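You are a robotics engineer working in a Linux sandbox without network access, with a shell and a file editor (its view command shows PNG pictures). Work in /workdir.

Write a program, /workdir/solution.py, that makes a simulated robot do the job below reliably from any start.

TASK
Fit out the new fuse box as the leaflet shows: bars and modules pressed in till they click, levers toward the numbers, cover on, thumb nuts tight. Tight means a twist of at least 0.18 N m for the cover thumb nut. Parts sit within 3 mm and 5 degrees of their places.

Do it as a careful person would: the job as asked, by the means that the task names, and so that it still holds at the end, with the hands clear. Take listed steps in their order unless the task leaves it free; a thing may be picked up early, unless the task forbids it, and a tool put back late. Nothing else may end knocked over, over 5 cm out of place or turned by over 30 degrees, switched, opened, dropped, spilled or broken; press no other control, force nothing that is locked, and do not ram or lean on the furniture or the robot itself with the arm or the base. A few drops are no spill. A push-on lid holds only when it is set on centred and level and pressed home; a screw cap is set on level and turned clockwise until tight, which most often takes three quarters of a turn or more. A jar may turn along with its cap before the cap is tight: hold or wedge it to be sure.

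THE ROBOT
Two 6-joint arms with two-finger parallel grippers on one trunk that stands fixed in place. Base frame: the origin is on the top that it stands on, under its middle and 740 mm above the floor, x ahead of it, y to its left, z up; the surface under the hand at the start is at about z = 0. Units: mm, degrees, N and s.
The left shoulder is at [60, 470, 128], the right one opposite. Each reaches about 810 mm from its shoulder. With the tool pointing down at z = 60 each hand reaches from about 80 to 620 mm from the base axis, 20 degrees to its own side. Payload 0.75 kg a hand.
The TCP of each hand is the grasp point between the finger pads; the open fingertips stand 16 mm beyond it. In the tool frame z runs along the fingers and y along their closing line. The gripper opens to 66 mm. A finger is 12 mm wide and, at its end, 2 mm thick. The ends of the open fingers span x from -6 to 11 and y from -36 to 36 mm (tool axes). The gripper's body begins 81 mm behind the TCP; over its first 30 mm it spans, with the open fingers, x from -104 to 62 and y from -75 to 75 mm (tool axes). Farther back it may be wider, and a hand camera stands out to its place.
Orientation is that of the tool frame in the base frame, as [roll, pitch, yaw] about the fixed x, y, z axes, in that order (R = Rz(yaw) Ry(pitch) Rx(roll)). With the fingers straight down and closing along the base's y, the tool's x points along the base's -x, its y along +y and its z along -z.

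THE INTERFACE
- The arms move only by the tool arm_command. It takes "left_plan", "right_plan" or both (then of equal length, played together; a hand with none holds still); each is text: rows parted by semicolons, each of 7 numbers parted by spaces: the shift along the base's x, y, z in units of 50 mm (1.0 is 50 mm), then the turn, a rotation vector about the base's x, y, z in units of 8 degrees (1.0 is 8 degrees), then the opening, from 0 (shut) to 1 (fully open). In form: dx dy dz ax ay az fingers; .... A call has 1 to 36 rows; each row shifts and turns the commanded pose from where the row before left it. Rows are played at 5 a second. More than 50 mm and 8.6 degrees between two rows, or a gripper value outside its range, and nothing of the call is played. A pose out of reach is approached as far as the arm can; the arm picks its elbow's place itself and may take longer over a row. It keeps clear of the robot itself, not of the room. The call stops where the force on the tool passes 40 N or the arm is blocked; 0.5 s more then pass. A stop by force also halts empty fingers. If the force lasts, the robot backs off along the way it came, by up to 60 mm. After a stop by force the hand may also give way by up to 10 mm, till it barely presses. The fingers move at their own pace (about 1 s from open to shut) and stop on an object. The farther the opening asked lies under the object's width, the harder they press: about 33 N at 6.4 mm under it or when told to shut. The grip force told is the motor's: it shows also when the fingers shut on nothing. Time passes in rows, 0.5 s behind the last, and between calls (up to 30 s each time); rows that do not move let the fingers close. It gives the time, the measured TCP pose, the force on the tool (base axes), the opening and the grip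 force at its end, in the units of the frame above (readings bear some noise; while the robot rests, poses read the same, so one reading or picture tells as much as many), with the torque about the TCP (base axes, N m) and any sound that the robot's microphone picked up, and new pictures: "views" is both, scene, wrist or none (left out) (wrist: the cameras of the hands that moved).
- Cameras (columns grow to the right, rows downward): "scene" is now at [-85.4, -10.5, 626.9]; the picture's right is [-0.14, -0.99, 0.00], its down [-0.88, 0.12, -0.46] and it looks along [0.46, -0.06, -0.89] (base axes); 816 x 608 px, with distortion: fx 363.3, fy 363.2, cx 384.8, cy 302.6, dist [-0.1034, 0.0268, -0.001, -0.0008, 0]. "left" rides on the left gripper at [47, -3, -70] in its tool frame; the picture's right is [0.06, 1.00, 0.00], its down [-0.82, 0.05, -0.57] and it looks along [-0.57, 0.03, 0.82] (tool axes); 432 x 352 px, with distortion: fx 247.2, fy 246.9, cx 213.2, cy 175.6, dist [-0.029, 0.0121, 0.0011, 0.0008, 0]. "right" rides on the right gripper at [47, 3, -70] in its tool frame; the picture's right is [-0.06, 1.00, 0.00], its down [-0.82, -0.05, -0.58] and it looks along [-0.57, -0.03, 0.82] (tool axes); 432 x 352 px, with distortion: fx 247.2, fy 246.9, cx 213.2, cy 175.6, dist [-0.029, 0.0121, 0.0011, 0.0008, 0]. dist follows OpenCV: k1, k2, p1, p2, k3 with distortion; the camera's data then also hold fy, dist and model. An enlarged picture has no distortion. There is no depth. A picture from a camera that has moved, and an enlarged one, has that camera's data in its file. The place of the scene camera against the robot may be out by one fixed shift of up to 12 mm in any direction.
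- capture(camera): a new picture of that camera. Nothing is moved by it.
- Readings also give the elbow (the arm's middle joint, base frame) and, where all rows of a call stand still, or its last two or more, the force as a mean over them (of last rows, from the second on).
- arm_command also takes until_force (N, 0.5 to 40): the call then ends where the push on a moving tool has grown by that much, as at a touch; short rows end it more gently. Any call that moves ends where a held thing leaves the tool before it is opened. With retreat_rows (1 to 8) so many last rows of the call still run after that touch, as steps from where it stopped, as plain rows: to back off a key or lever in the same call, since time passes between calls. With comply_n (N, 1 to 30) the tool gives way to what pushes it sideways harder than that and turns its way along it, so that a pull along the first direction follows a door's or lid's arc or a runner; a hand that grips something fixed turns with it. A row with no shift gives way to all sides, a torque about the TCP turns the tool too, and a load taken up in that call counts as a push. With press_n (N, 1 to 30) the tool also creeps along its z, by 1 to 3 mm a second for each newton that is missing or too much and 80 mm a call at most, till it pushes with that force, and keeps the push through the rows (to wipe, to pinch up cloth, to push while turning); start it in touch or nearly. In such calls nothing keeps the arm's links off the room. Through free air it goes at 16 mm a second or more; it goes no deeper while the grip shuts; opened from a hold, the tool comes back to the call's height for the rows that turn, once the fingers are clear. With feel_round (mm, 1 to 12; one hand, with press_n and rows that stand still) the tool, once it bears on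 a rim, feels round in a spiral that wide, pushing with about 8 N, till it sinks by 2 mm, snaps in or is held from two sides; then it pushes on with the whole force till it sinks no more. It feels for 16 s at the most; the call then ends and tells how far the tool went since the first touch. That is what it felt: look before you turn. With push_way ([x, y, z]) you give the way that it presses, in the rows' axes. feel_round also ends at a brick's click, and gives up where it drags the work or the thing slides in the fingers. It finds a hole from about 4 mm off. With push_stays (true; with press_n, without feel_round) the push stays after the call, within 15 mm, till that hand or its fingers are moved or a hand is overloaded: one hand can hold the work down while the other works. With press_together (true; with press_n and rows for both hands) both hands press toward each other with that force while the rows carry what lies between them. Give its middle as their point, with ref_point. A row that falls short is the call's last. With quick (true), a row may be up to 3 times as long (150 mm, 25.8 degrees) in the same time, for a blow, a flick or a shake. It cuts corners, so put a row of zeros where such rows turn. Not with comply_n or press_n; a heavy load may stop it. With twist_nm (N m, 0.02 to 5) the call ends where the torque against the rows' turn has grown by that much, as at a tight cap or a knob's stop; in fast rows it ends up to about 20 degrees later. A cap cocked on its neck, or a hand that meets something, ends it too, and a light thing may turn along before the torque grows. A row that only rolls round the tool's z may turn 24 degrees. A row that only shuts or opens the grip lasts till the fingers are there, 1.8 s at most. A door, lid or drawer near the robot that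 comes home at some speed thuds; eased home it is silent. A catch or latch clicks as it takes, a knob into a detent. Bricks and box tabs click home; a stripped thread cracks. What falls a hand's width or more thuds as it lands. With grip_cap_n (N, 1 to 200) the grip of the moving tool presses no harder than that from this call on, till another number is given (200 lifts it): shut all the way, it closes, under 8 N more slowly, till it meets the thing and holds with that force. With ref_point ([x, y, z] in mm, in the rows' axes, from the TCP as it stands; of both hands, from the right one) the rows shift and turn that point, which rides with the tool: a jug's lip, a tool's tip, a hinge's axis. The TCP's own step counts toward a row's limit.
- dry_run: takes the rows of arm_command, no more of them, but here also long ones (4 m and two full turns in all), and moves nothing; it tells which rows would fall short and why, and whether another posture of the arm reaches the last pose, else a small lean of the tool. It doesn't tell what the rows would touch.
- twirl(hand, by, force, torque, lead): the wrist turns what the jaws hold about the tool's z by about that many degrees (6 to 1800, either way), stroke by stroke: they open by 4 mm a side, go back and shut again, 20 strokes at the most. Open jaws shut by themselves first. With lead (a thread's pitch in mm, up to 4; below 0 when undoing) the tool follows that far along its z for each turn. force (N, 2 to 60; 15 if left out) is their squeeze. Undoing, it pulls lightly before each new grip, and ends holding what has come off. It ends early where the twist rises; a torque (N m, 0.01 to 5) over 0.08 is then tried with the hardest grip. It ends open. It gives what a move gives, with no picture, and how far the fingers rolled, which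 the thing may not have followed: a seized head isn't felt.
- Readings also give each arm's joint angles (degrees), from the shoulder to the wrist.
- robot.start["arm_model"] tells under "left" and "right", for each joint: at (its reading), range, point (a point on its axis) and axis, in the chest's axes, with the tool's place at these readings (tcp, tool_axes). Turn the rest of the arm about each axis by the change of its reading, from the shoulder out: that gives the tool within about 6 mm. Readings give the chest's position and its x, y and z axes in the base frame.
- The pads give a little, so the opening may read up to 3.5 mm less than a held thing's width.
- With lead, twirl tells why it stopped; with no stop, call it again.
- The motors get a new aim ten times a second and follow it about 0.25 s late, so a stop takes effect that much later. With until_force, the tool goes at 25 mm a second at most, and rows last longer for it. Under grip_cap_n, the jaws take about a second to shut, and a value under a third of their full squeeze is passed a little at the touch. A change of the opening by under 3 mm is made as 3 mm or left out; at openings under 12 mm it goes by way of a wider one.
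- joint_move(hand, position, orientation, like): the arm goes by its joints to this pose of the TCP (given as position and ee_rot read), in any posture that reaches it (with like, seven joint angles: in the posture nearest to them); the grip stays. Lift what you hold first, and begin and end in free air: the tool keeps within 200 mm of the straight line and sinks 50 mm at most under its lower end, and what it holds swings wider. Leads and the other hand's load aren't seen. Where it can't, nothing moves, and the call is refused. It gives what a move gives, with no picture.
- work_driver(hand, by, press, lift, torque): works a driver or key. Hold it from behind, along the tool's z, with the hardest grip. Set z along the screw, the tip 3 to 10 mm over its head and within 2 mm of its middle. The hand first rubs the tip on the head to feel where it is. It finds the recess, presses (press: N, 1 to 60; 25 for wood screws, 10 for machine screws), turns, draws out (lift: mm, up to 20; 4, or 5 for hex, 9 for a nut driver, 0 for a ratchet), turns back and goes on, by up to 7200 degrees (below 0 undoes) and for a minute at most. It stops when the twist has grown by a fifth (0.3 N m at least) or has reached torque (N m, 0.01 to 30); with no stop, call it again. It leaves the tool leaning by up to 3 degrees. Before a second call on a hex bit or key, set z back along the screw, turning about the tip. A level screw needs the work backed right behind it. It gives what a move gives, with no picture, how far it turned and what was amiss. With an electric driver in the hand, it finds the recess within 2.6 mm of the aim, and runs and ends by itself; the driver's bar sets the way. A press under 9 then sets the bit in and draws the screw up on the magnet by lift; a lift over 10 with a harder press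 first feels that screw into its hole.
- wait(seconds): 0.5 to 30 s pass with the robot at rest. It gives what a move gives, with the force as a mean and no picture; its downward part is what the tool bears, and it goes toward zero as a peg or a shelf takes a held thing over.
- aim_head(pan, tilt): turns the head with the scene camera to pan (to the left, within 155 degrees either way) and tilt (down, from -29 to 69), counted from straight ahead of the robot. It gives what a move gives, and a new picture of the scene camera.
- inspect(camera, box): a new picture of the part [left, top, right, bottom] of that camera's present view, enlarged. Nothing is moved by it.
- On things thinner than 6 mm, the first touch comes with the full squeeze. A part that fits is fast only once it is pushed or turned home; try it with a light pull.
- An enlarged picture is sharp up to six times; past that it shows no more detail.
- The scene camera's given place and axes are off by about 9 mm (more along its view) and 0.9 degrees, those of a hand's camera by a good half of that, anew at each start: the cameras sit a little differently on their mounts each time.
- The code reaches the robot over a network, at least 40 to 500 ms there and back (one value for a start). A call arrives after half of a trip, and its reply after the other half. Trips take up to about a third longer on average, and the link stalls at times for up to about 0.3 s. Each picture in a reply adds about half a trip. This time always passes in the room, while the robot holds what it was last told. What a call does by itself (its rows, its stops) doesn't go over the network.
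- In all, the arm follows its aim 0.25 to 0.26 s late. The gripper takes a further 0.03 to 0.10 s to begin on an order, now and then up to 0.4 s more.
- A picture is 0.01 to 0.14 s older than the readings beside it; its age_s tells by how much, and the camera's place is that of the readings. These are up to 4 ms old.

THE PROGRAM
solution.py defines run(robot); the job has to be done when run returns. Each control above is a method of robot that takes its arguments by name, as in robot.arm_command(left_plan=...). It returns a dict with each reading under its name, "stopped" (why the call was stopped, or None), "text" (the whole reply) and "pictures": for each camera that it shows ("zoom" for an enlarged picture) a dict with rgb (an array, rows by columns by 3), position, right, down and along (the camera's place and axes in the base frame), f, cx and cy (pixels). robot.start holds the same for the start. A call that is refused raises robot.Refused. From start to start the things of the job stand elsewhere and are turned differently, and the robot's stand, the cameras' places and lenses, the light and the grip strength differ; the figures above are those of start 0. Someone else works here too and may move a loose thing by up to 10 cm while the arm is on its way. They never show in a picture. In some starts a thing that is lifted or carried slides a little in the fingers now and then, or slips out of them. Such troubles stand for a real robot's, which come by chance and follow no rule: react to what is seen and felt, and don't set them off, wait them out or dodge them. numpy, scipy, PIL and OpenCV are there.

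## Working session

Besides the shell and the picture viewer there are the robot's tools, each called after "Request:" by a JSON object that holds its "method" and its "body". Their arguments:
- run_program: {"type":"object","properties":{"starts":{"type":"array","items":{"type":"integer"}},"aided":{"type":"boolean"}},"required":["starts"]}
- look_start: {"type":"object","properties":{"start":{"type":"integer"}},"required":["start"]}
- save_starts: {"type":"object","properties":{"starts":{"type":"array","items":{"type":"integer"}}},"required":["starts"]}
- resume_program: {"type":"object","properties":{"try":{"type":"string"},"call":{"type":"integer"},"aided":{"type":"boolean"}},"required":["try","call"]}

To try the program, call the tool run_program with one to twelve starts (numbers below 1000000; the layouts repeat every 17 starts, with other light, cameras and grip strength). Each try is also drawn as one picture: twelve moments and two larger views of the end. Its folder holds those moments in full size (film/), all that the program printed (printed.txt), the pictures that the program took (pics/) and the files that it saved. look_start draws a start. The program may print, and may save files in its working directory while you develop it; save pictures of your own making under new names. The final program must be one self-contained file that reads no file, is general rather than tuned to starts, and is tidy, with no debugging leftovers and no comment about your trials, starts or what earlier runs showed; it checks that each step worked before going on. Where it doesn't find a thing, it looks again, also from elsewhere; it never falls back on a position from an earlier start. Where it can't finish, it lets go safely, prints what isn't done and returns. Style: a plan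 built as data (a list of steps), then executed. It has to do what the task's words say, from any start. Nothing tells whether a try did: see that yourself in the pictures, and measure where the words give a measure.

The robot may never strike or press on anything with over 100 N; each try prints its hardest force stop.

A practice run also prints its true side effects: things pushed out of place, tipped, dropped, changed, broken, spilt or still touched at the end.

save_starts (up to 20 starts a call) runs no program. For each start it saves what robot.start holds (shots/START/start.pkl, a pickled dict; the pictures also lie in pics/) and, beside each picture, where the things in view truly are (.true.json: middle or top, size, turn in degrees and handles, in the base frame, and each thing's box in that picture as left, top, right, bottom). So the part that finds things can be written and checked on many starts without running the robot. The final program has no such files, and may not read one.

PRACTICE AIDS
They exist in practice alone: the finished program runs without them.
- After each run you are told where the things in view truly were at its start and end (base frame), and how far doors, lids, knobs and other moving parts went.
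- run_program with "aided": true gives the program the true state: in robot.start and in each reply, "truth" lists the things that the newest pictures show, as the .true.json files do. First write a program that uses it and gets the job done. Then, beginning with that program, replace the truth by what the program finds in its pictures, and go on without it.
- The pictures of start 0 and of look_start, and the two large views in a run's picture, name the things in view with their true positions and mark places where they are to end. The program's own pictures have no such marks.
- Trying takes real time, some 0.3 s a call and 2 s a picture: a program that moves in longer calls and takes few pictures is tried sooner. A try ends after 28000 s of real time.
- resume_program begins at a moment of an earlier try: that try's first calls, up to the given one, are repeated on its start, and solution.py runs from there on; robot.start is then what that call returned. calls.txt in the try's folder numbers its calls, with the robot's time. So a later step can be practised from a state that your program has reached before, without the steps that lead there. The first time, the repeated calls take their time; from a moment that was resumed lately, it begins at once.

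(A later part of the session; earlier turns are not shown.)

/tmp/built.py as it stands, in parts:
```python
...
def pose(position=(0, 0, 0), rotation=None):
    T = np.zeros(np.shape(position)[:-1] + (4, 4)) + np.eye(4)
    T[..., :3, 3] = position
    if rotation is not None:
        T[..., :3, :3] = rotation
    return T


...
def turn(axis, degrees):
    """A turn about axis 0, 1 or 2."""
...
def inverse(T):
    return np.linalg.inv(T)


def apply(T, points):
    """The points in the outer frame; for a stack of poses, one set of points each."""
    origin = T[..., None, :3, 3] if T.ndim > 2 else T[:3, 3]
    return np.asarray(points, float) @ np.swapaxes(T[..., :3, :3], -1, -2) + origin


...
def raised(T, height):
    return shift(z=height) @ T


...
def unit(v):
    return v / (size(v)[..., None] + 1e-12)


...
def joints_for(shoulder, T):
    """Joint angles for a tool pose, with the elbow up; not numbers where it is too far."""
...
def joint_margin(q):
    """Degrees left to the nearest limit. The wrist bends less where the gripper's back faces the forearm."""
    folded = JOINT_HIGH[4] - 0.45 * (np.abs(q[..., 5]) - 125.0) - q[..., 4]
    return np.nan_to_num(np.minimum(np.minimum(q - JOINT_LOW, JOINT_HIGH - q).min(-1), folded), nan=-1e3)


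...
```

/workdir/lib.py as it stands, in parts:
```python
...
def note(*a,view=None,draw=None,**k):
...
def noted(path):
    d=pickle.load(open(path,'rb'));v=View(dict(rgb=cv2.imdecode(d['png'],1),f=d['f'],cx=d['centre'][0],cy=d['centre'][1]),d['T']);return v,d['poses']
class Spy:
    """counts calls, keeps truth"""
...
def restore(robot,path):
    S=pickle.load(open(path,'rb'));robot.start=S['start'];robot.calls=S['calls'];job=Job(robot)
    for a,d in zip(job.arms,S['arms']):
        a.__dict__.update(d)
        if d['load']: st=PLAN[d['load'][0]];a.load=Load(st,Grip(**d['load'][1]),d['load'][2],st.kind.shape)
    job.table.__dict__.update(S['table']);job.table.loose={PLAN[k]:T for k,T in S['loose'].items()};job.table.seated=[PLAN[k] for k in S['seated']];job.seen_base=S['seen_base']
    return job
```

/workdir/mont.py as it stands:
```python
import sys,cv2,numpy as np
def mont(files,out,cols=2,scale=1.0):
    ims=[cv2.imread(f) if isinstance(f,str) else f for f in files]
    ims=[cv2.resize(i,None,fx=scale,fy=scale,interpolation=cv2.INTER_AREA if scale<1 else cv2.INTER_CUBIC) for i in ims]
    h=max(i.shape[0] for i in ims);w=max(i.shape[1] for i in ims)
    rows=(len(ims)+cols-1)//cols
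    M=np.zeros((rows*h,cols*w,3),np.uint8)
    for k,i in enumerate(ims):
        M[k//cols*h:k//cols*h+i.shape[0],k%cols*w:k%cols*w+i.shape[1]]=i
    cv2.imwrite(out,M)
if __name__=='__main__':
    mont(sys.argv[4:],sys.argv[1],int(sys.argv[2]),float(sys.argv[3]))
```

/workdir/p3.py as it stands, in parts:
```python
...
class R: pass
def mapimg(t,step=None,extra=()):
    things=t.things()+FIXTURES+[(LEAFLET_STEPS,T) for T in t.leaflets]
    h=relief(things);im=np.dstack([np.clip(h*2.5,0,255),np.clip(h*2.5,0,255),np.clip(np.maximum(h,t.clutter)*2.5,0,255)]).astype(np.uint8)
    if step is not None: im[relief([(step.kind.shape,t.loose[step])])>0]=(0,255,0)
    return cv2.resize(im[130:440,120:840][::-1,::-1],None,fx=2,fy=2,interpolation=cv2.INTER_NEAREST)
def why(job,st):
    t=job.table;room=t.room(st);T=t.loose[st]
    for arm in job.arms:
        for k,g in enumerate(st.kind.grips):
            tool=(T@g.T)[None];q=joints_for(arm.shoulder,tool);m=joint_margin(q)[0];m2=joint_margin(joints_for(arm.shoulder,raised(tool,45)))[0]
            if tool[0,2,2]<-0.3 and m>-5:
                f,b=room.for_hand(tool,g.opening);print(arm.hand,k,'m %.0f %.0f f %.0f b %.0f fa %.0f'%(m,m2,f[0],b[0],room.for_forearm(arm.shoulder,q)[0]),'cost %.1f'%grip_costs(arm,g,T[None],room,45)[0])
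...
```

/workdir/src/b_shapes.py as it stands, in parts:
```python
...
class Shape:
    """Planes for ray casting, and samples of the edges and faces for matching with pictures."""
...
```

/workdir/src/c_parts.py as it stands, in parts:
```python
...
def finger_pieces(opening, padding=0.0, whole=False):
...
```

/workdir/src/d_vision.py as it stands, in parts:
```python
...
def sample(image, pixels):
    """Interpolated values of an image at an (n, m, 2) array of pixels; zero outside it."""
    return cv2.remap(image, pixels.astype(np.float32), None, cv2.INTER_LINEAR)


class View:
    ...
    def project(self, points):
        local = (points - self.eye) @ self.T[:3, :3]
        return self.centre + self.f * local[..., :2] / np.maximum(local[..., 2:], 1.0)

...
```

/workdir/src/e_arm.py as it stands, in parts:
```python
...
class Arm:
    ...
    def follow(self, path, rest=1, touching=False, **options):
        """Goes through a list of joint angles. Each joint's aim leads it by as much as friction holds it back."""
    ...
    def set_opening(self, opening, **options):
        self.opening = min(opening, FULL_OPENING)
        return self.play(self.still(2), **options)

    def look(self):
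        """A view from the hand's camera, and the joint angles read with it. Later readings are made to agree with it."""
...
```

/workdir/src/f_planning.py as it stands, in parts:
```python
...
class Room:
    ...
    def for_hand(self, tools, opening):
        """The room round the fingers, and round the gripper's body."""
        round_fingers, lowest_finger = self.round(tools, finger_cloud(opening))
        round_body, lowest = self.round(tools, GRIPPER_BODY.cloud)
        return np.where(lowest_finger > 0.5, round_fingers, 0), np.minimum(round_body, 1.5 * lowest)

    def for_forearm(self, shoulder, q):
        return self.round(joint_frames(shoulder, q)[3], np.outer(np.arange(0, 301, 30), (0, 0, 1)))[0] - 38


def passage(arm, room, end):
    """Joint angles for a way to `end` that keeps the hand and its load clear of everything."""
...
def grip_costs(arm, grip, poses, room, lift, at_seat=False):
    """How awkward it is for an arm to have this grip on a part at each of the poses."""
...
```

```bash
cd /workdir; ./lg 036_start118 648 852 | grep -v "on seat" | cut -c1-150 | head -70; cat > /tmp/n1.py <<'E'
import re,glob
for f in sorted(glob.glob('/workdir/runs/0[23]*/log.txt')):
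    L=open(f).read().splitlines();st=''
    for i,l in enumerate(L):
        w=l.split()
        if len(w)>4 and w[3]=='leg': st=l
        if len(w)>4 and w[3]=='line': last=l
        if len(w)>4 and w[3]=='lowered' and 'nut' in st: print(f[14:27],last[last.index('['):][:32],l[l.index('['):])
E
python /tmp/n1.py
```

```text
648 c807 t1200 TRUTH cover [1.  1.  0.8 0.  0.  0. ] [ 286. -107.]
649 c807 t1200 leg first thumb nut right 20 1.76 True False [228.   -8.   74.2] [0. 0. 1.]
657 c816 t1219 grip [ 0.2 -0.5 -0.8  0.2 -0.   0.1]
662 c823 t1233 hover [-1.8 -1.7 47.3 -0.6  0.4 -0. ]
665 c825 t1236 line 0.00 22 [-0.6  0.8  1.1 -0.   0.1 -0.4]
668 c827 t1238 line 0.00 15 [-0.3  1.5 -0.2  0.3  0.  -0.1]
671 c829 t1240 lowered [-0.7 -0.8  5.7 -0.7  1.   0.6] [-0.1, -0.8, 10.4] False False
672 c830 t1248 stroke 0 5.67 179.50 None [1.0, 3.6, -0.7] [-0.09, 0.04, -0.02] 23.80
677 c836 t1267 stroke 1 5.88 179.87 None [1.6, 5.9, 0.3] [-0.25, 0.37, 0.03] 23.80
682 c843 t1286 stroke 2 5.10 179.78 None [0.0, 2.2, -0.1] [-0.05, -0.1, 0.04] 23.80
687 c850 t1308 stroke 3 2.77 179.21 None [1.7, 8.2, -7.0] [-0.11, 0.02, 0.06] 23.80
692 c857 t1328 stroke 4 2.72 179.50 None [2.5, 8.6, -6.7] [-0.13, -0.03, 0.01] 23.80
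697 c864 t1348 stroke 5 3.79 179.93 None [2.7, 10.2, -5.8] [-0.07, 0.23, 0.02] 23.80
702 c871 t1368 stroke 6 2.87 178.92 None [2.6, 5.7, -0.6] [-0.26, 0.16, 0.05] 23.80
707 c879 t1389 stroke 7 2.37 179.95 None [4.3, 9.1, -0.1] [0.03, 0.26, 0.02] 23.80
712 c886 t1409 stroke 8 2.36 179.32 None [2.2, 5.3, -2.2] [-0.06, -0.14, 0.05] 23.80
717 c894 t1430 stroke 9 1.83 179.81 None [1.5, 6.4, -0.1] [-0.24, 0.25, 0.0] 23.80
722 c900 t1449 stroke 10 1.48 179.83 None [2.3, 6.2, -0.5] [-0.31, 0.35, 0.0] 23.80
727 c907 t1470 stroke 11 -0.20 179.87 None [3.8, 10.5, -8.8] [-0.08, -0.02, 0.05] 23.80
732 c914 t1492 stroke 12 0.56 179.52 None [2.2, 7.6, -6.0] [-0.18, 0.02, 0.02] 23.80
737 c922 t1510 stroke 13 -0.27 25.08 stopped in row 5 (right hand): the torque grew by the amount asked; the commanded pose is now the measured one [0
742 c931 t1521 stroke 14 -0.43 3.24 stopped in row 3 (right hand): the torque grew by the amount asked; the commanded pose is now the measured one [-1
745 c936 t1526 STATE 11 call 936
746 c937 t1526 TRUTH first thumb nut [-39.4 212.4 -74.2   0.    0.  -78. ] [ 286. -108.]
747 c937 t1526 leg second thumb nut left 40 19.03 False False [135.7  71.9   0. ] [0. 0. 1.]
755 c948 t1549 grip [ 0.9 -0.2  0.4  0.2  0.2  0. ]
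759 c956 t1566 down [ 1.  -0.3 -0.4 -0.1 -0.   0.1] [-0.8, 3.2, 9.6]
761 c962 t1572 leg second thumb nut right 21 1.77 True False [ 230.3 -203.7   74.2] [0. 0. 1.]
769 c973 t1593 grip [-0.9 -1.  -1.2  0.1 -0.2 -0. ]
774 c979 t1601 hover [ 1.1  0.  48.6 -0.4  0.9 -0.5]
777 c981 t1604 line 0.00 22 [-1.4 -1.1  1.2 -0.3  0.  -0.2]
780 c983 t1606 line 0.00 15 [-0.   0.8 -0.2  0.   0.3  0.8]
783 c985 t1608 lowered [-0.1 -0.6  4.5  0.3 -0.6 -0.2] [-1.7, -2.7, 11.3] False False
784 c986 t1616 stroke 0 4.54 179.83 None [-1.0, -0.7, 6.1] [-0.28, 0.14, 0.04] 23.80
789 c992 t1635 stroke 1 5.80 179.57 None [-0.3, 0.0, 5.0] [-0.24, 0.06, 0.0] 23.80
794 c999 t1656 stroke 2 4.54 179.62 None [-0.9, -1.8, 5.4] [-0.17, 0.01, 0.02] 23.80
799 c1005 t1675 stroke 3 3.32 179.94 None [3.4, 3.7, -0.1] [-0.4, 0.05, -0.01] 23.80
804 c1012 t1696 stroke 4 2.29 179.74 None [0.6, 5.6, 2.0] [-0.26, 0.08, 0.05] 23.80
809 c1019 t1716 stroke 5 2.74 179.39 None [1.9, 4.9, -1.1] [-0.04, -0.16, 0.05] 23.80
814 c1027 t1739 stroke 6 2.52 179.74 None [1.0, 2.3, 1.3] [-0.15, 0.05, 0.03] 23.80
819 c1034 t1758 stroke 7 0.66 179.92 None [2.2, 4.5, -0.5] [-0.12, -0.05, 0.01] 23.80
824 c1041 t1779 stroke 8 0.49 179.94 None [3.2, 5.6, -1.2] [-0.28, 0.19, 0.03] 23.80
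829 c1048 t1799 stroke 9 0.78 179.42 None [1.3, 4.4, 0.3] [-0.28, 0.22, 0.06] 23.80
834 c1056 t1821 stroke 10 0.09 179.85 None [4.1, 7.4, -1.9] [-0.23, 0.13, 0.0] 23.80
839 c1063 t1842 stroke 11 0.13 178.85 None [-0.1, 2.1, 0.7] [-0.27, 0.12, 0.12] 23.80
844 c1070 t1856 stroke 12 -0.83 13.25 stopped in row 3 (right hand): the torque grew by the amount asked; the commanded pose is now the measured one [
849 c1079 t1868 stroke 13 -0.45 12.86 stopped in row 3 (right hand): the torque grew by the amount asked; the commanded pose is now the measured one [
852 c1084 t1873 STATE 12 call 1084
026_start19/l [-0.9  0.1  0.7 -0.1 -0.2  0.3] [-0.9 -0.5  6.6 -0.2  0.2  0.1] [-0.9, 5.0, 11.9] False
026_start19/l [-0.1  0.5  0.2  0.1  0.3  0.3] [-0.2 -0.3  5.6 -0.1 -0.   0.1] [-1.2, -2.7, 13.1] False
026_start22/l [-1.3  0.9  1.6  0.2  0.1  0.1] [-0.2  0.3  5.4  0.3 -0.1  0.1] [-1.3, 2.1, 11.6] False
027_start19/l [-0.2  0.2  1.   0.1 -0.  -0.2] [-0.4  0.1  5.5  0.2  0.2 -0.2] [0.8, 3.1, 12.4] False
027_start19/l [-13.  -12.8  -3.   -1.4   1.2   [  1.6 -13.7  11.2  -1.   -0.   -4. ] [-7.8, 6.7, -10.8] False
028_start57/l [ 0.1 -0.2 -0.9 -0.1  0.  -0.4] [ 0.5 -0.3  5.3  0.1  0.2  0.5] [-0.8, -1.7, 13.1] False
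028_start57/l [ 1.3  2.8 -1.2  0.   0.3 -0. ] [ 0.9 -1.   5.7 -1.1  0.  -0.4] [1.1, 0.7, 6.6] False
029_start59/l [-0.3 -0.1  0.  -0.1  0.3  0.1] [ 0.3 -0.3  4.   0.5 -0.2 -0.4] [1.0, -1.3, 8.7] False False
029_start59/l [-0.9 -0.4  0.5  0.   0.3  0.1] [ 0.1 -0.1  5.5  0.4 -0.5 -0.1] [-1.1, -3.4, 11.2] False False
029_start63/l [ 0.8 -0.4 -0.2 -0.1 -0.2 -0. ] [-0.1 -0.1  5.4  0.   0.2 -0.1] [-1.0, 3.4, 13.8] False False
029_start63/l [-0.2  0.7 -0.6  0.2 -0.4 -0.3] [-0.4 -0.2  5.5 -2.  -1.3  0.1] [0.5, -0.8, 9.8] False False
033_start103/ [ 0.7  0.4 -0.7 -0.2 -0.3  0.2] [ 1.7  0.3  7.   0.1  0.4 -0. ] [-1.3, -3.3, 14.6] False False
033_start103/ [ 0.3 -0.6 -1.   0.   0.1  0.1] [-0.3 -0.5  5.5  0.5  0.8 -0.2] [-1.8, -0.8, 11.5] False False
033_start105/ [ 1.1  1.1 -0.2  0.2 -0.  -0.2] [ 0.2  0.6  5.   0.1 -0.4 -0.1] [-3.6, -3.0, 12.9] False False
033_start105/ [-0.3 -0.  -0.2  0.1 -0.2 -0.5] [-0.3  0.4  4.8  0.   0.1  0.2] [0.6, -0.9, 8.9] False False
033_start106/ [ 1.4 -0.3 -0.2 -0.2  0.1 -0.2] [ 0.4 -0.3  6.6 -0.2  0.4 -0.2] [-0.2, -3.1, 11.7] False False
033_start106/ [ 1.2 -0.4 -1.4 -0.2  0.3 -0.3] [ 0.6 -0.9  5.8 -0.3  0.4 -0.4] [0.4, 0.4, 0.6] False True
033_start77/l [ 0.6 -1.5  0.7 -0.1 -0.1 -0. ] [-0.1 -0.4  4.4  0.3 -0.6 -0.1] [-0.4, -0.5, 11.5] False False
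033_start77/l [-0.6  0.3 -0.2 -0.2  0.1 -0.1] [-0.3  0.1  5.8 -1.1  0.5  0. ] [-1.2, 2.0, 10.8] False False
033_start92/l [ 0.2 -0.4  0.9  0.  -0.5 -0. ] [  1.4   1.1   9.5  17.9 -10.5   0.5] [-1.1, 2.3, 11.0] False False
033_start92/l [ 0.4 -0.3  0.1  0.  -0.2  0. ] [ 0.5  0.9  8.1 15.5 -8.8 -0.5] [-0.7, 1.7, 9.4] False False
033_start92/l [ 0.7 -0.5  0.1 -0.1 -0.2 -0.2] [-0.4 -1.2  4.9  0.3  0.7  0.1] [0.1, -0.2, -3.7] False True
033_start92/l [ 0.8  0.  -0.8  0.1 -0.1  0.4] [-0.  -0.4  5.1 -0.5  0.2 -0.1] [0.0, -0.8, 9.4] False False
035_start103/ [ 1.1  2.8  0.7  0.  -0.1  0.1] [0.4 3.  7.7 0.3 0.3 0.3] [-1.2, -0.5, 13.8] False False
035_start103/ [ 0.7  1.8  0.6 -0.1 -0.1 -0.1] [-0.6  3.1  7.7  0.6  0.4 -0.2] [-0.1, -1.6, 13.4] False False
035_start103/ [ 0.4  2.2  0.4  0.1 -0.  -0. ] [-0.1  2.4  7.6  0.3  0.4  0. ] [0.2, -1.8, 13.0] False False
035_start103/ [ 0.2  1.2 -0.9 -0.1 -0.1  0.1] [-0.9 -0.3  5.8  0.9  1.1  0. ] [-2.0, -1.7, 15.9] False False
035_start103/ [ 0.1  0.5  1.5  0.1  0.4 -0.4] [-0.6 -0.4  5.5  0.5  0.4 -0.4] [-1.3, -1.9, 0.2] False True
036_start116/ [-0.9  1.3 -1.1  0.1 -0.4  0. ] [  1.1   1.    8.2  17.4 -10.6  -0. ] [-0.3, 0.5, 10.9] False False
036_start118/ [-0.3  1.5 -0.2  0.3  0.  -0.1] [-0.7 -0.8  5.7 -0.7  1.   0.6] [-0.1, -0.8, 10.4] False False
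036_start118/ [-0.   0.8 -0.2  0.   0.3  0.8] [-0.1 -0.6  4.5  0.3 -0.6 -0.2] [-1.7, -2.7, 11.3] False False
```

```bash
cd /workdir; cat > /tmp/d1.py <<'E'
import sys;sys.path.insert(0,'/workdir')
from p3 import *
r=R();r.Refused=Exception;job=restore(r,'runs/036_start117/state_prep.pkl');t=job.table;st=PLAN[0]
print(t.loose[st],[T[:3,3] for T in t.leaflets],t.base[:3,3])
why(job,st);mont([mapimg(t,st)],'view/a.png',1,1)
room=t.room(st)
for s in PLAN[:2]:
  seats=t.base@s.seat@turn(2,np.array([0.,180]))
  for arm in job.arms:
    for k,g in enumerate(s.kind.grips):
        if np.isfinite(g.seat_cost):
            tools=seats@g.T;q=joints_for(arm.shoulder,tools)
            print(s.name,arm.hand,k,grip_costs(arm,g,seats,room,50,True),joint_margin(q),joint_margin(joints_for(arm.shoulder,raised(tools,50))),room.for_hand(tools,g.opening)[1],room.for_forearm(arm.shoulder,q))
E
python /tmp/d1.py; ./lg 036_start117 50 75
```

```text
[[  0.77  -0.     0.63 587.24]
 [  0.63   0.    -0.77 282.92]
 [  0.     1.     0.     7.  ]
 [  0.     0.     0.     1.  ]] [array([592.9 ,  -0.84,   0.  ]), array([ 513.49, -779.08,    0.  ]), array([591.39, 810.95,   0.  ])] [200.92 -40.7    0.  ]
left 2 m 17 19 f 13 b 0 fa 20 cost inf
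left 3 m 18 20 f 8 b 0 fa 18 cost inf
left 14 m 25 28 f 0 b 0 fa -2 cost inf
left 15 m 26 28 f 0 b 0 fa -4 cost inf
left 26 m 28 31 f 0 b 0 fa 18 cost inf
left 27 m 28 31 f 0 b 0 fa 20 cost inf
neutral bar left 0 [1.07 0.9 ] [12.56 26.88] [12.56 27.17] [46. 46.] [92. 92.]
neutral bar left 1 [0.9  1.07] [26.88 12.56] [27.17 12.56] [46. 46.] [92. 92.]
51 c116 t166 STATE prep call 116
52 c117 t166 leaflet
53 c118 t166 leaflet
54 c119 t166 leaflet
55 c119 t166 TROUBLE neutral bar no grip brings it toward its seat
57 c121 t166 follow True [0. 0. 0. 0. 0. 0.]
58 c122 t166 seat? neutral bar 0.07 [-0.1  0.2  1.1  1.9 -1.2  0.5]
72 c145 t166 again 1.70 []
73 c145 t166 TROUBLE neutral bar no grip brings it toward its seat
75 c147 t166 follow True [0. 0. 0. 0. 0. 0.]/workdir/src/f_planning.py:17: RuntimeWarning: invalid value encountered in cast
  return np.clip((points[..., :2] - MAP_LOW) / CELL + 0.5, 0, np.array(MAP_SHAPE) - 1).astype(np.int32)
/workdir/src/f_planning.py:48: RuntimeWarning: invalid value encountered in cast
  cells, levels = cells_of(points), LEVEL_AT[np.clip(points[..., 2], 0, 700).astype(np.int32)]
Traceback (most recent call last):
  File "/tmp/d1.py", line 13, in <module>
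    print(s.name,arm.hand,k,grip_costs(arm,g,seats,room,50,True),joint_margin(q),joint_margin(joints_for(arm.shoulder,raised(tools,50))),room.for_hand(tools,g.opening)[1],room.for_forearm(arm.shoulder,q))
                                                                                                                                                                           ~~~~~~~~~~~~~~~~^^^^^^^^^^^^^^^^
  File "/workdir/src/f_planning.py", line 58, in for_forearm
    return self.round(joint_frames(shoulder, q)[3], np.outer(np.arange(0, 301, 30), (0, 0, 1)))[0] - 38
           ~~~~~~~~~~^^^^^^^^^^^^^^^^^^^^^^^^^^^^^^^^^^^^^^^^^^^^^^^^^^^^^^^^^^^^^^^^^^^^^^^^^^
  File "/workdir/src/f_planning.py", line 48, in round
    cells, levels = cells_of(points), LEVEL_AT[np.clip(points[..., 2], 0, 700).astype(np.int32)]
                                      ~~~~~~~~^^^^^^^^^^^^^^^^^^^^^^^^^^^^^^^^^^^^^^^^^^^^^^^^^^
IndexError: index -2147483648 is out of bounds for axis 0 with size 701
```

View /workdir/view/a.png

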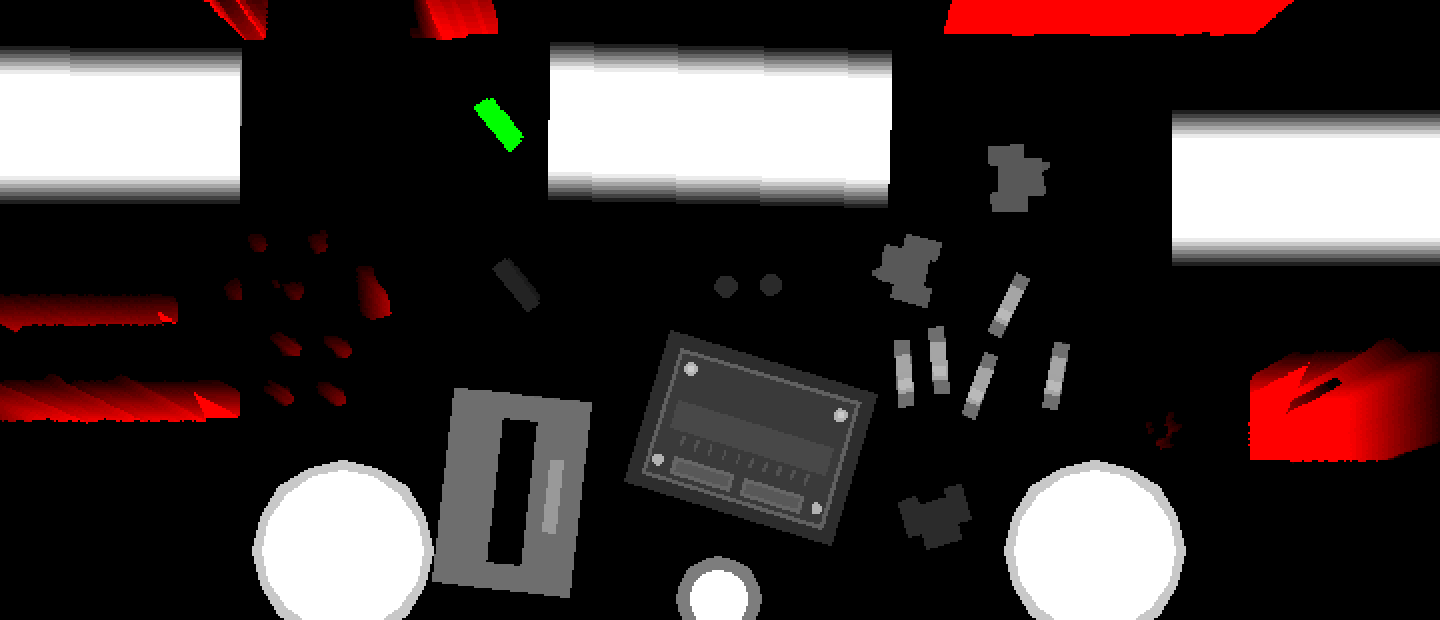

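```bash
cd /workdir; cat > solution.py <<'E'
import sys; sys.path.insert(0,'/workdir')
from lib import *
def run(robot):
    robot=Spy(robot);reply=robot.start;job=restore(robot,'/workdir/runs/036_start117/state_prep.pkl')
    for a in job.arms: a.reply=reply
    t=job.table;arm=job.arms[0];room=t.room();eye=t.look().eye;t.view=t.look()
    P=np.array([250.,120,330]);to=unit(eye-P)
    poses=[]
    # z of the tool square to the line of sight, seen along x, along y; and pointing at the camera
    z=unit(np.cross(to,(0,0,1)));z=z*np.sign(-z[1]);z=unit(z+unit(np.cross(to,z))*np.sign(np.cross(to,z)[2])*-0.8)
    for roll in (0,90,180,-90):
        x=to;poses.append(pose(P+90*z,np.column_stack([x,np.cross(z,x),z]))@turn(2,roll))
    z=unit(to+np.array([0,-0.5,-0.3]));x=unit(np.cross((0,1,0),z))
    for roll in (0,180): poses.append(pose(np.array([130.,90,380]),np.column_stack([x,np.cross(z,x),z]))@turn(2,roll))
    for T in poses:
        q=joints_for(arm.shoulder,T);print(q,joint_margin(q))
        if joint_margin(q)<0: continue
        for o in (66,30):
            arm.opening=o
            if o==66: arm.follow(passage(arm,room,q),2)
            else: arm.set_opening(o)
            v=t.look(apply(arm.tool,np.vstack([GRIPPER_BODY.vertices,[0,0,20]])))
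            note('body',o,view=v,draw=[(GRIPPER_BODY,arm.tool),(Shape(finger_pieces(o,0,True)),arm.tool)])
E
grep -n "def block\|def loft\|def rod\|def frame" -A8 src/b_shapes.py | head -60
```

```text
14:def loft(colour, *levels):
15-    """A convex piece through rectangles (x0, x1, y0, y1, z)."""
16-    return np.array([(x, y, z) for x0, x1, y0, y1, z in levels for x in (x0, x1) for y in (y0, y1)], float), colour
17-
18-
19:def block(colour, x0, x1, y0, y1, z0, z1):
20-    return loft(colour, (x0, x1, y0, y1, z0), (x0, x1, y0, y1, z1))
21-
22-
23:def rod(colour, x, y, radius, z0, z1, sides=16):
24-    angles = np.linspace(0, 2 * np.pi, sides, endpoint=False)
25-    return np.array([(x + radius * np.cos(a), y + radius * np.sin(a), z) for a in angles for z in (z0, z1)]), colour
26-
27-
28:def frame(colour, x, y, outer, inner, z0, z1):
29-    """Four blocks round an opening; outer and inner are half lengths and half widths."""
30-    (a, b), (c, d) = outer, inner
31-    return [block(colour, x - a, x + a, y - b, y - d, z0, z1), block(colour, x - a, x + a, y + d, y + b, z0, z1),
32-            block(colour, x - a, x - c, y - d, y + d, z0, z1), block(colour, x + c, x + a, y - d, y + d, z0, z1)]
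33-
34-
35-class Shape:
36-    """Planes for ray casting, and samples of the edges and faces for matching with pictures."""
```

Request:
{"method": "resume_program", "body": {"try": "036_start117", "call": 116, "aided": true}}

```text
start 117: the program ran to its end; ended at 210 s after 27 calls; force stops 0; side effects: none; picture: runs/037_start117/film.png
truly, at the start (base frame, mm): fuse box base middle [201.0, -41.0, 42.0], turned 73.0 degrees; fuse box cover middle [133.0, 258.0, 31.0], turned -6.0 degrees; neutral terminal bar middle [597.0, 275.0, 7.0], turned 40.0 degrees; earth terminal bar middle [395.0, 253.0, 7.0], turned 38.0 degrees; main switch middle [525.0, -375.0, 18.0], turned -86.0 degrees; earth leakage switch middle [416.0, -233.0, 18.0], turned 78.0 degrees; circuit breaker middle [267.0, -326.0, 37.0], turned -110.0 degrees; circuit breaker middle [282.0, -232.0, 37.0], turned -86.0 degrees; circuit breaker middle [280.0, -421.0, 37.0], turned -100.0 degrees; circuit breaker middle [299.0, -275.0, 37.0], turned -85.0 degrees; circuit breaker middle [369.0, -363.0, 37.0], turned -115.0 degrees; blank module middle [100.0, -273.0, 9.0], turned -164.0 degrees; cover thumb nut middle [397.0, -66.0, 9.0], turned -91.0 degrees; cover thumb nut middle [396.0, -9.0, 9.0], turned -170.0 degrees; fuse box leaflet middle [587.0, -2.0, 133.0], turned -91.0 degrees; stripped gear middle [220.0, -560.0, 10.0], turned -90.0 degrees
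truly, at the end (base frame, mm): fuse box base middle [201.0, -41.0, 42.0], turned 73.0 degrees; fuse box cover middle [133.0, 258.0, 31.0], turned -6.0 degrees; neutral terminal bar middle [597.0, 275.0, 7.0], turned 40.0 degrees; earth terminal bar middle [395.0, 253.0, 7.0], turned 38.0 degrees; main switch middle [525.0, -375.0, 18.0], turned -86.0 degrees; earth leakage switch middle [416.0, -233.0, 18.0], turned 78.0 degrees; circuit breaker middle [267.0, -326.0, 37.0], turned -110.0 degrees; circuit breaker middle [282.0, -232.0, 37.0], turned -86.0 degrees; circuit breaker middle [280.0, -421.0, 37.0], turned -100.0 degrees; circuit breaker middle [299.0, -275.0, 37.0], turned -85.0 degrees; circuit breaker middle [369.0, -363.0, 37.0], turned -115.0 degrees; blank module middle [100.0, -273.0, 9.0], turned -164.0 degrees; cover thumb nut middle [397.0, -66.0, 9.0], turned -91.0 degrees; cover thumb nut middle [396.0, -9.0, 9.0], turned -170.0 degrees; gearbox leaflet middle [509.0, -775.0, 133.0], turned -90.0 degrees; gearbox cover middle [230.0, -751.0, 53.0], turned -90.0 degrees
[-51.37  -5.26 105.   -60.75  47.94 -61.07] 29.93761680595282
[-51.37  -5.26 105.   -60.75  47.94  28.93] 29.93761680595282
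[-51.37  -5.26 105.   -60.75  47.94 118.93] 29.93761680595282
[ -51.37   -5.26  105.    -60.75   47.94 -151.07] 16.92557388720789
[ -50.75   -3.73  116.62 -110.31   91.11  -85.05] 4.693982924443986
[ -50.75   -3.73  116.62 -110.31   91.11   94.95] 4.693982924443986
```

```bash
cd /workdir/runs/037_start117; python ../../mont.py /workdir/view/a.png 4 0.33 n00*.jpg
```

```text
(no output)
```

View /workdir/view/a.png

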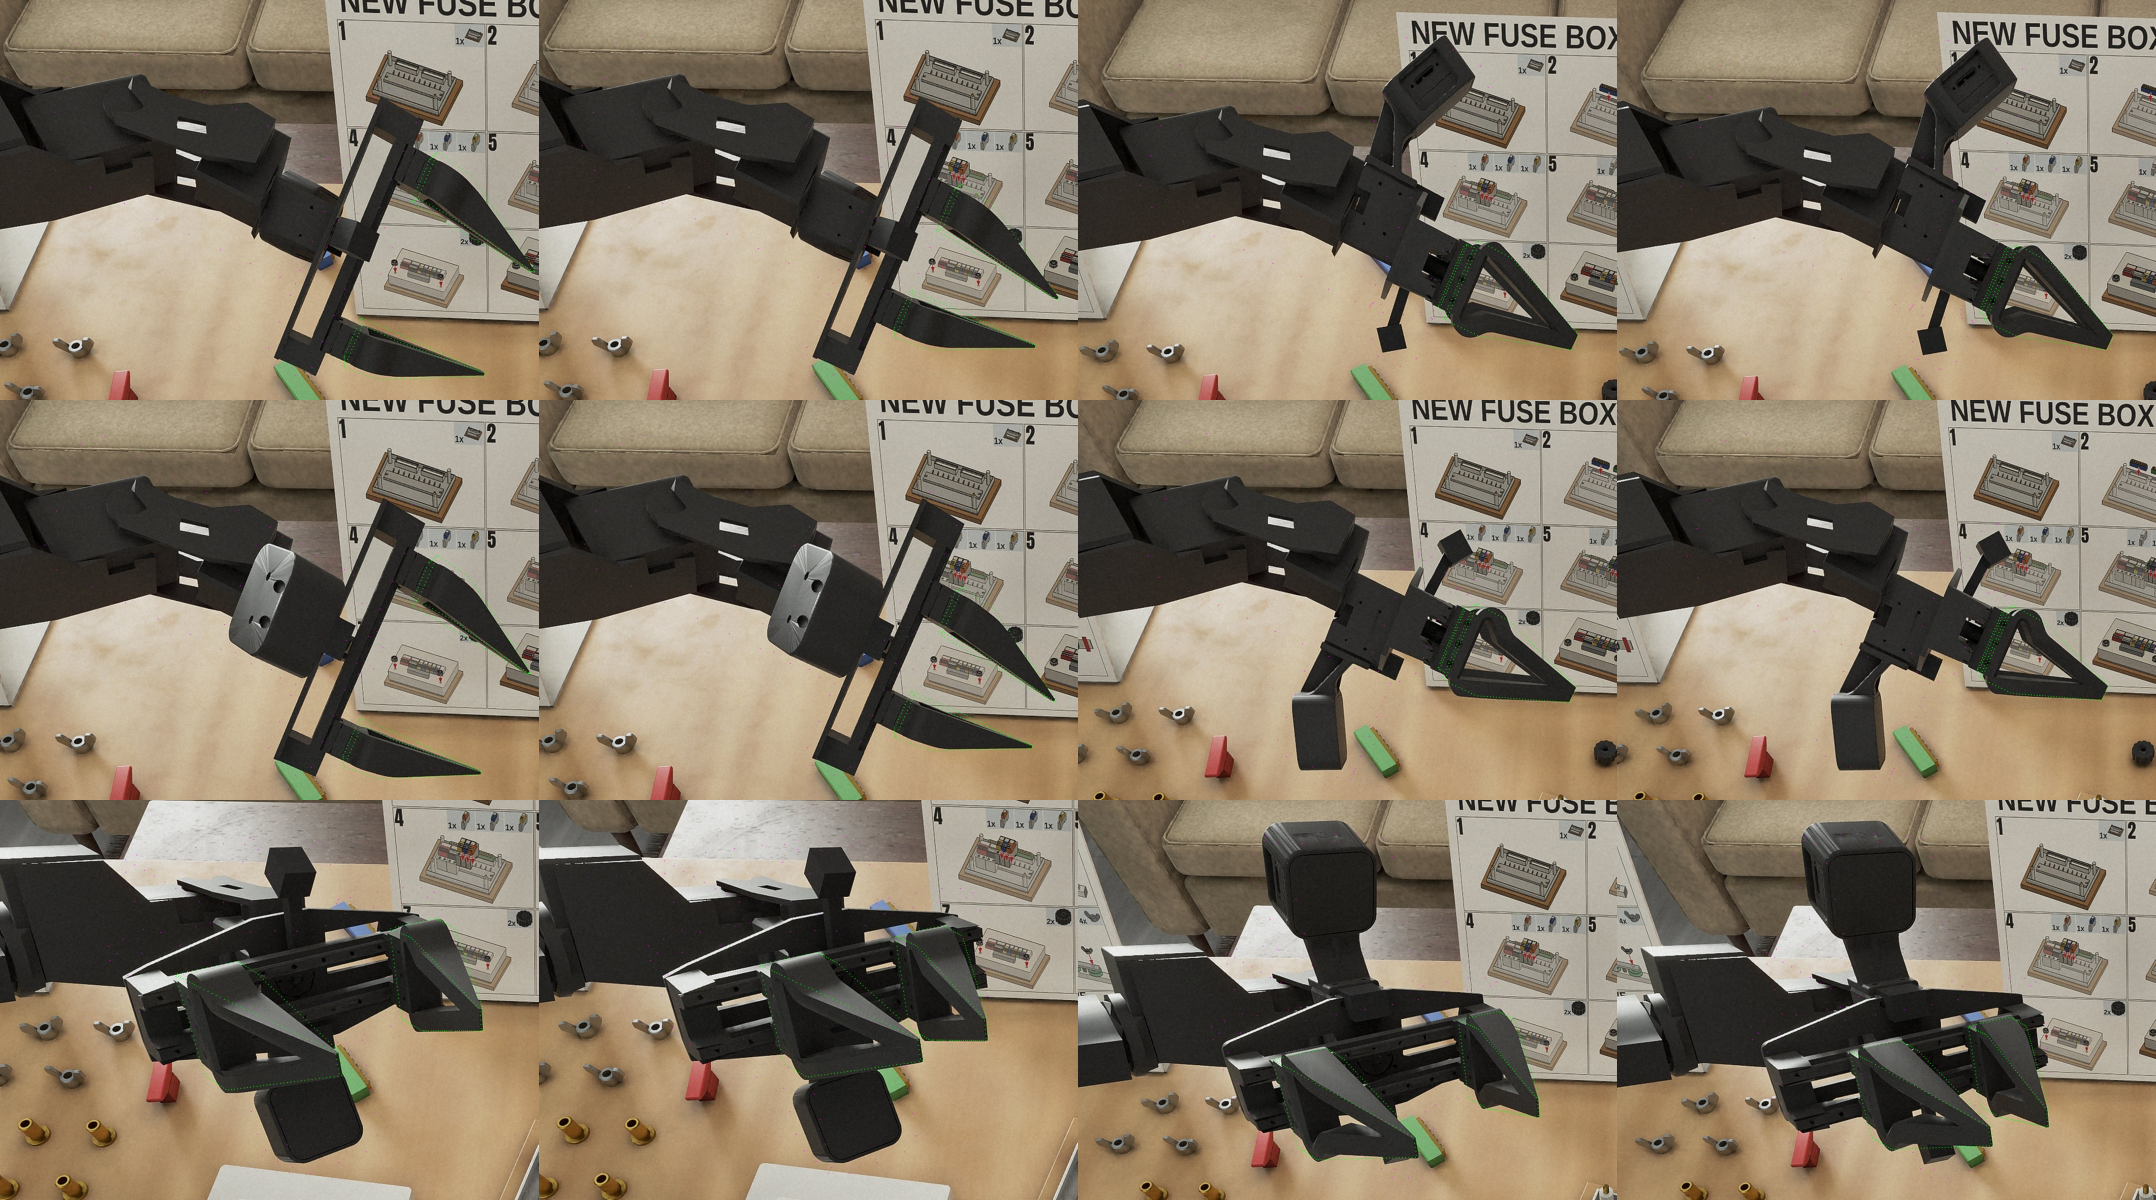

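```bash
cd /workdir; cat > /tmp/g1.py <<'E'
import sys;sys.path.insert(0,'/workdir')
from lib import *
def plane(n,ax,at,lo,hi,k=4):
    v,P=noted(f'runs/037_start117/n{n:04d}.pkl');T=P[0]
    a=np.arange(lo[0],hi[0],1/k);b=np.arange(lo[1],hi[1],1/k);A,B=np.meshgrid(a,b)
    pts=np.zeros(A.shape+(3,));pts[...,ax]=A;pts[...,2]=B;pts[...,1-ax]=at
    im=np.uint8(255*(sample(v.rgb,v.project(apply(T,pts.reshape(-1,3))).reshape(*A.shape,2))[:,:,::-1]/255.)**0.55).copy()
    for x in range(lo[0],hi[0],10):
        cv2.line(im,((x-lo[0])*k,0),((x-lo[0])*k,9999),(0,0,255) if x%50==0 else (255,200,0),1);cv2.putText(im,str(x),((x-lo[0])*k,12),0,0.35,(0,0,0))
    for z in range(lo[1],hi[1],10):
        cv2.line(im,(0,(z-lo[1])*k),(9999,(z-lo[1])*k),(0,0,255) if z%50==0 else (255,200,0),1);cv2.putText(im,str(z),(0,(z-lo[1])*k),0,0.4,(0,0,0))
    print(n,apply(inverse(T),v.eye));return im
ims=[plane(3,0,-75,(-120,-170),(80,30)),plane(7,0,75,(-120,-170),(80,30)),plane(7,0,0,(-120,-170),(80,30)),plane(1,1,0,(-100,-170),(100,30))]
mont(ims,'view/a.png',2,1)
E
python /tmp/g1.py
```

```text
3 [   1.89 -477.48  -90.78]
7 [  1.37 473.98 -86.91]
7 [  1.37 473.98 -86.91]
1 [477.08   0.01 -86.89]
```

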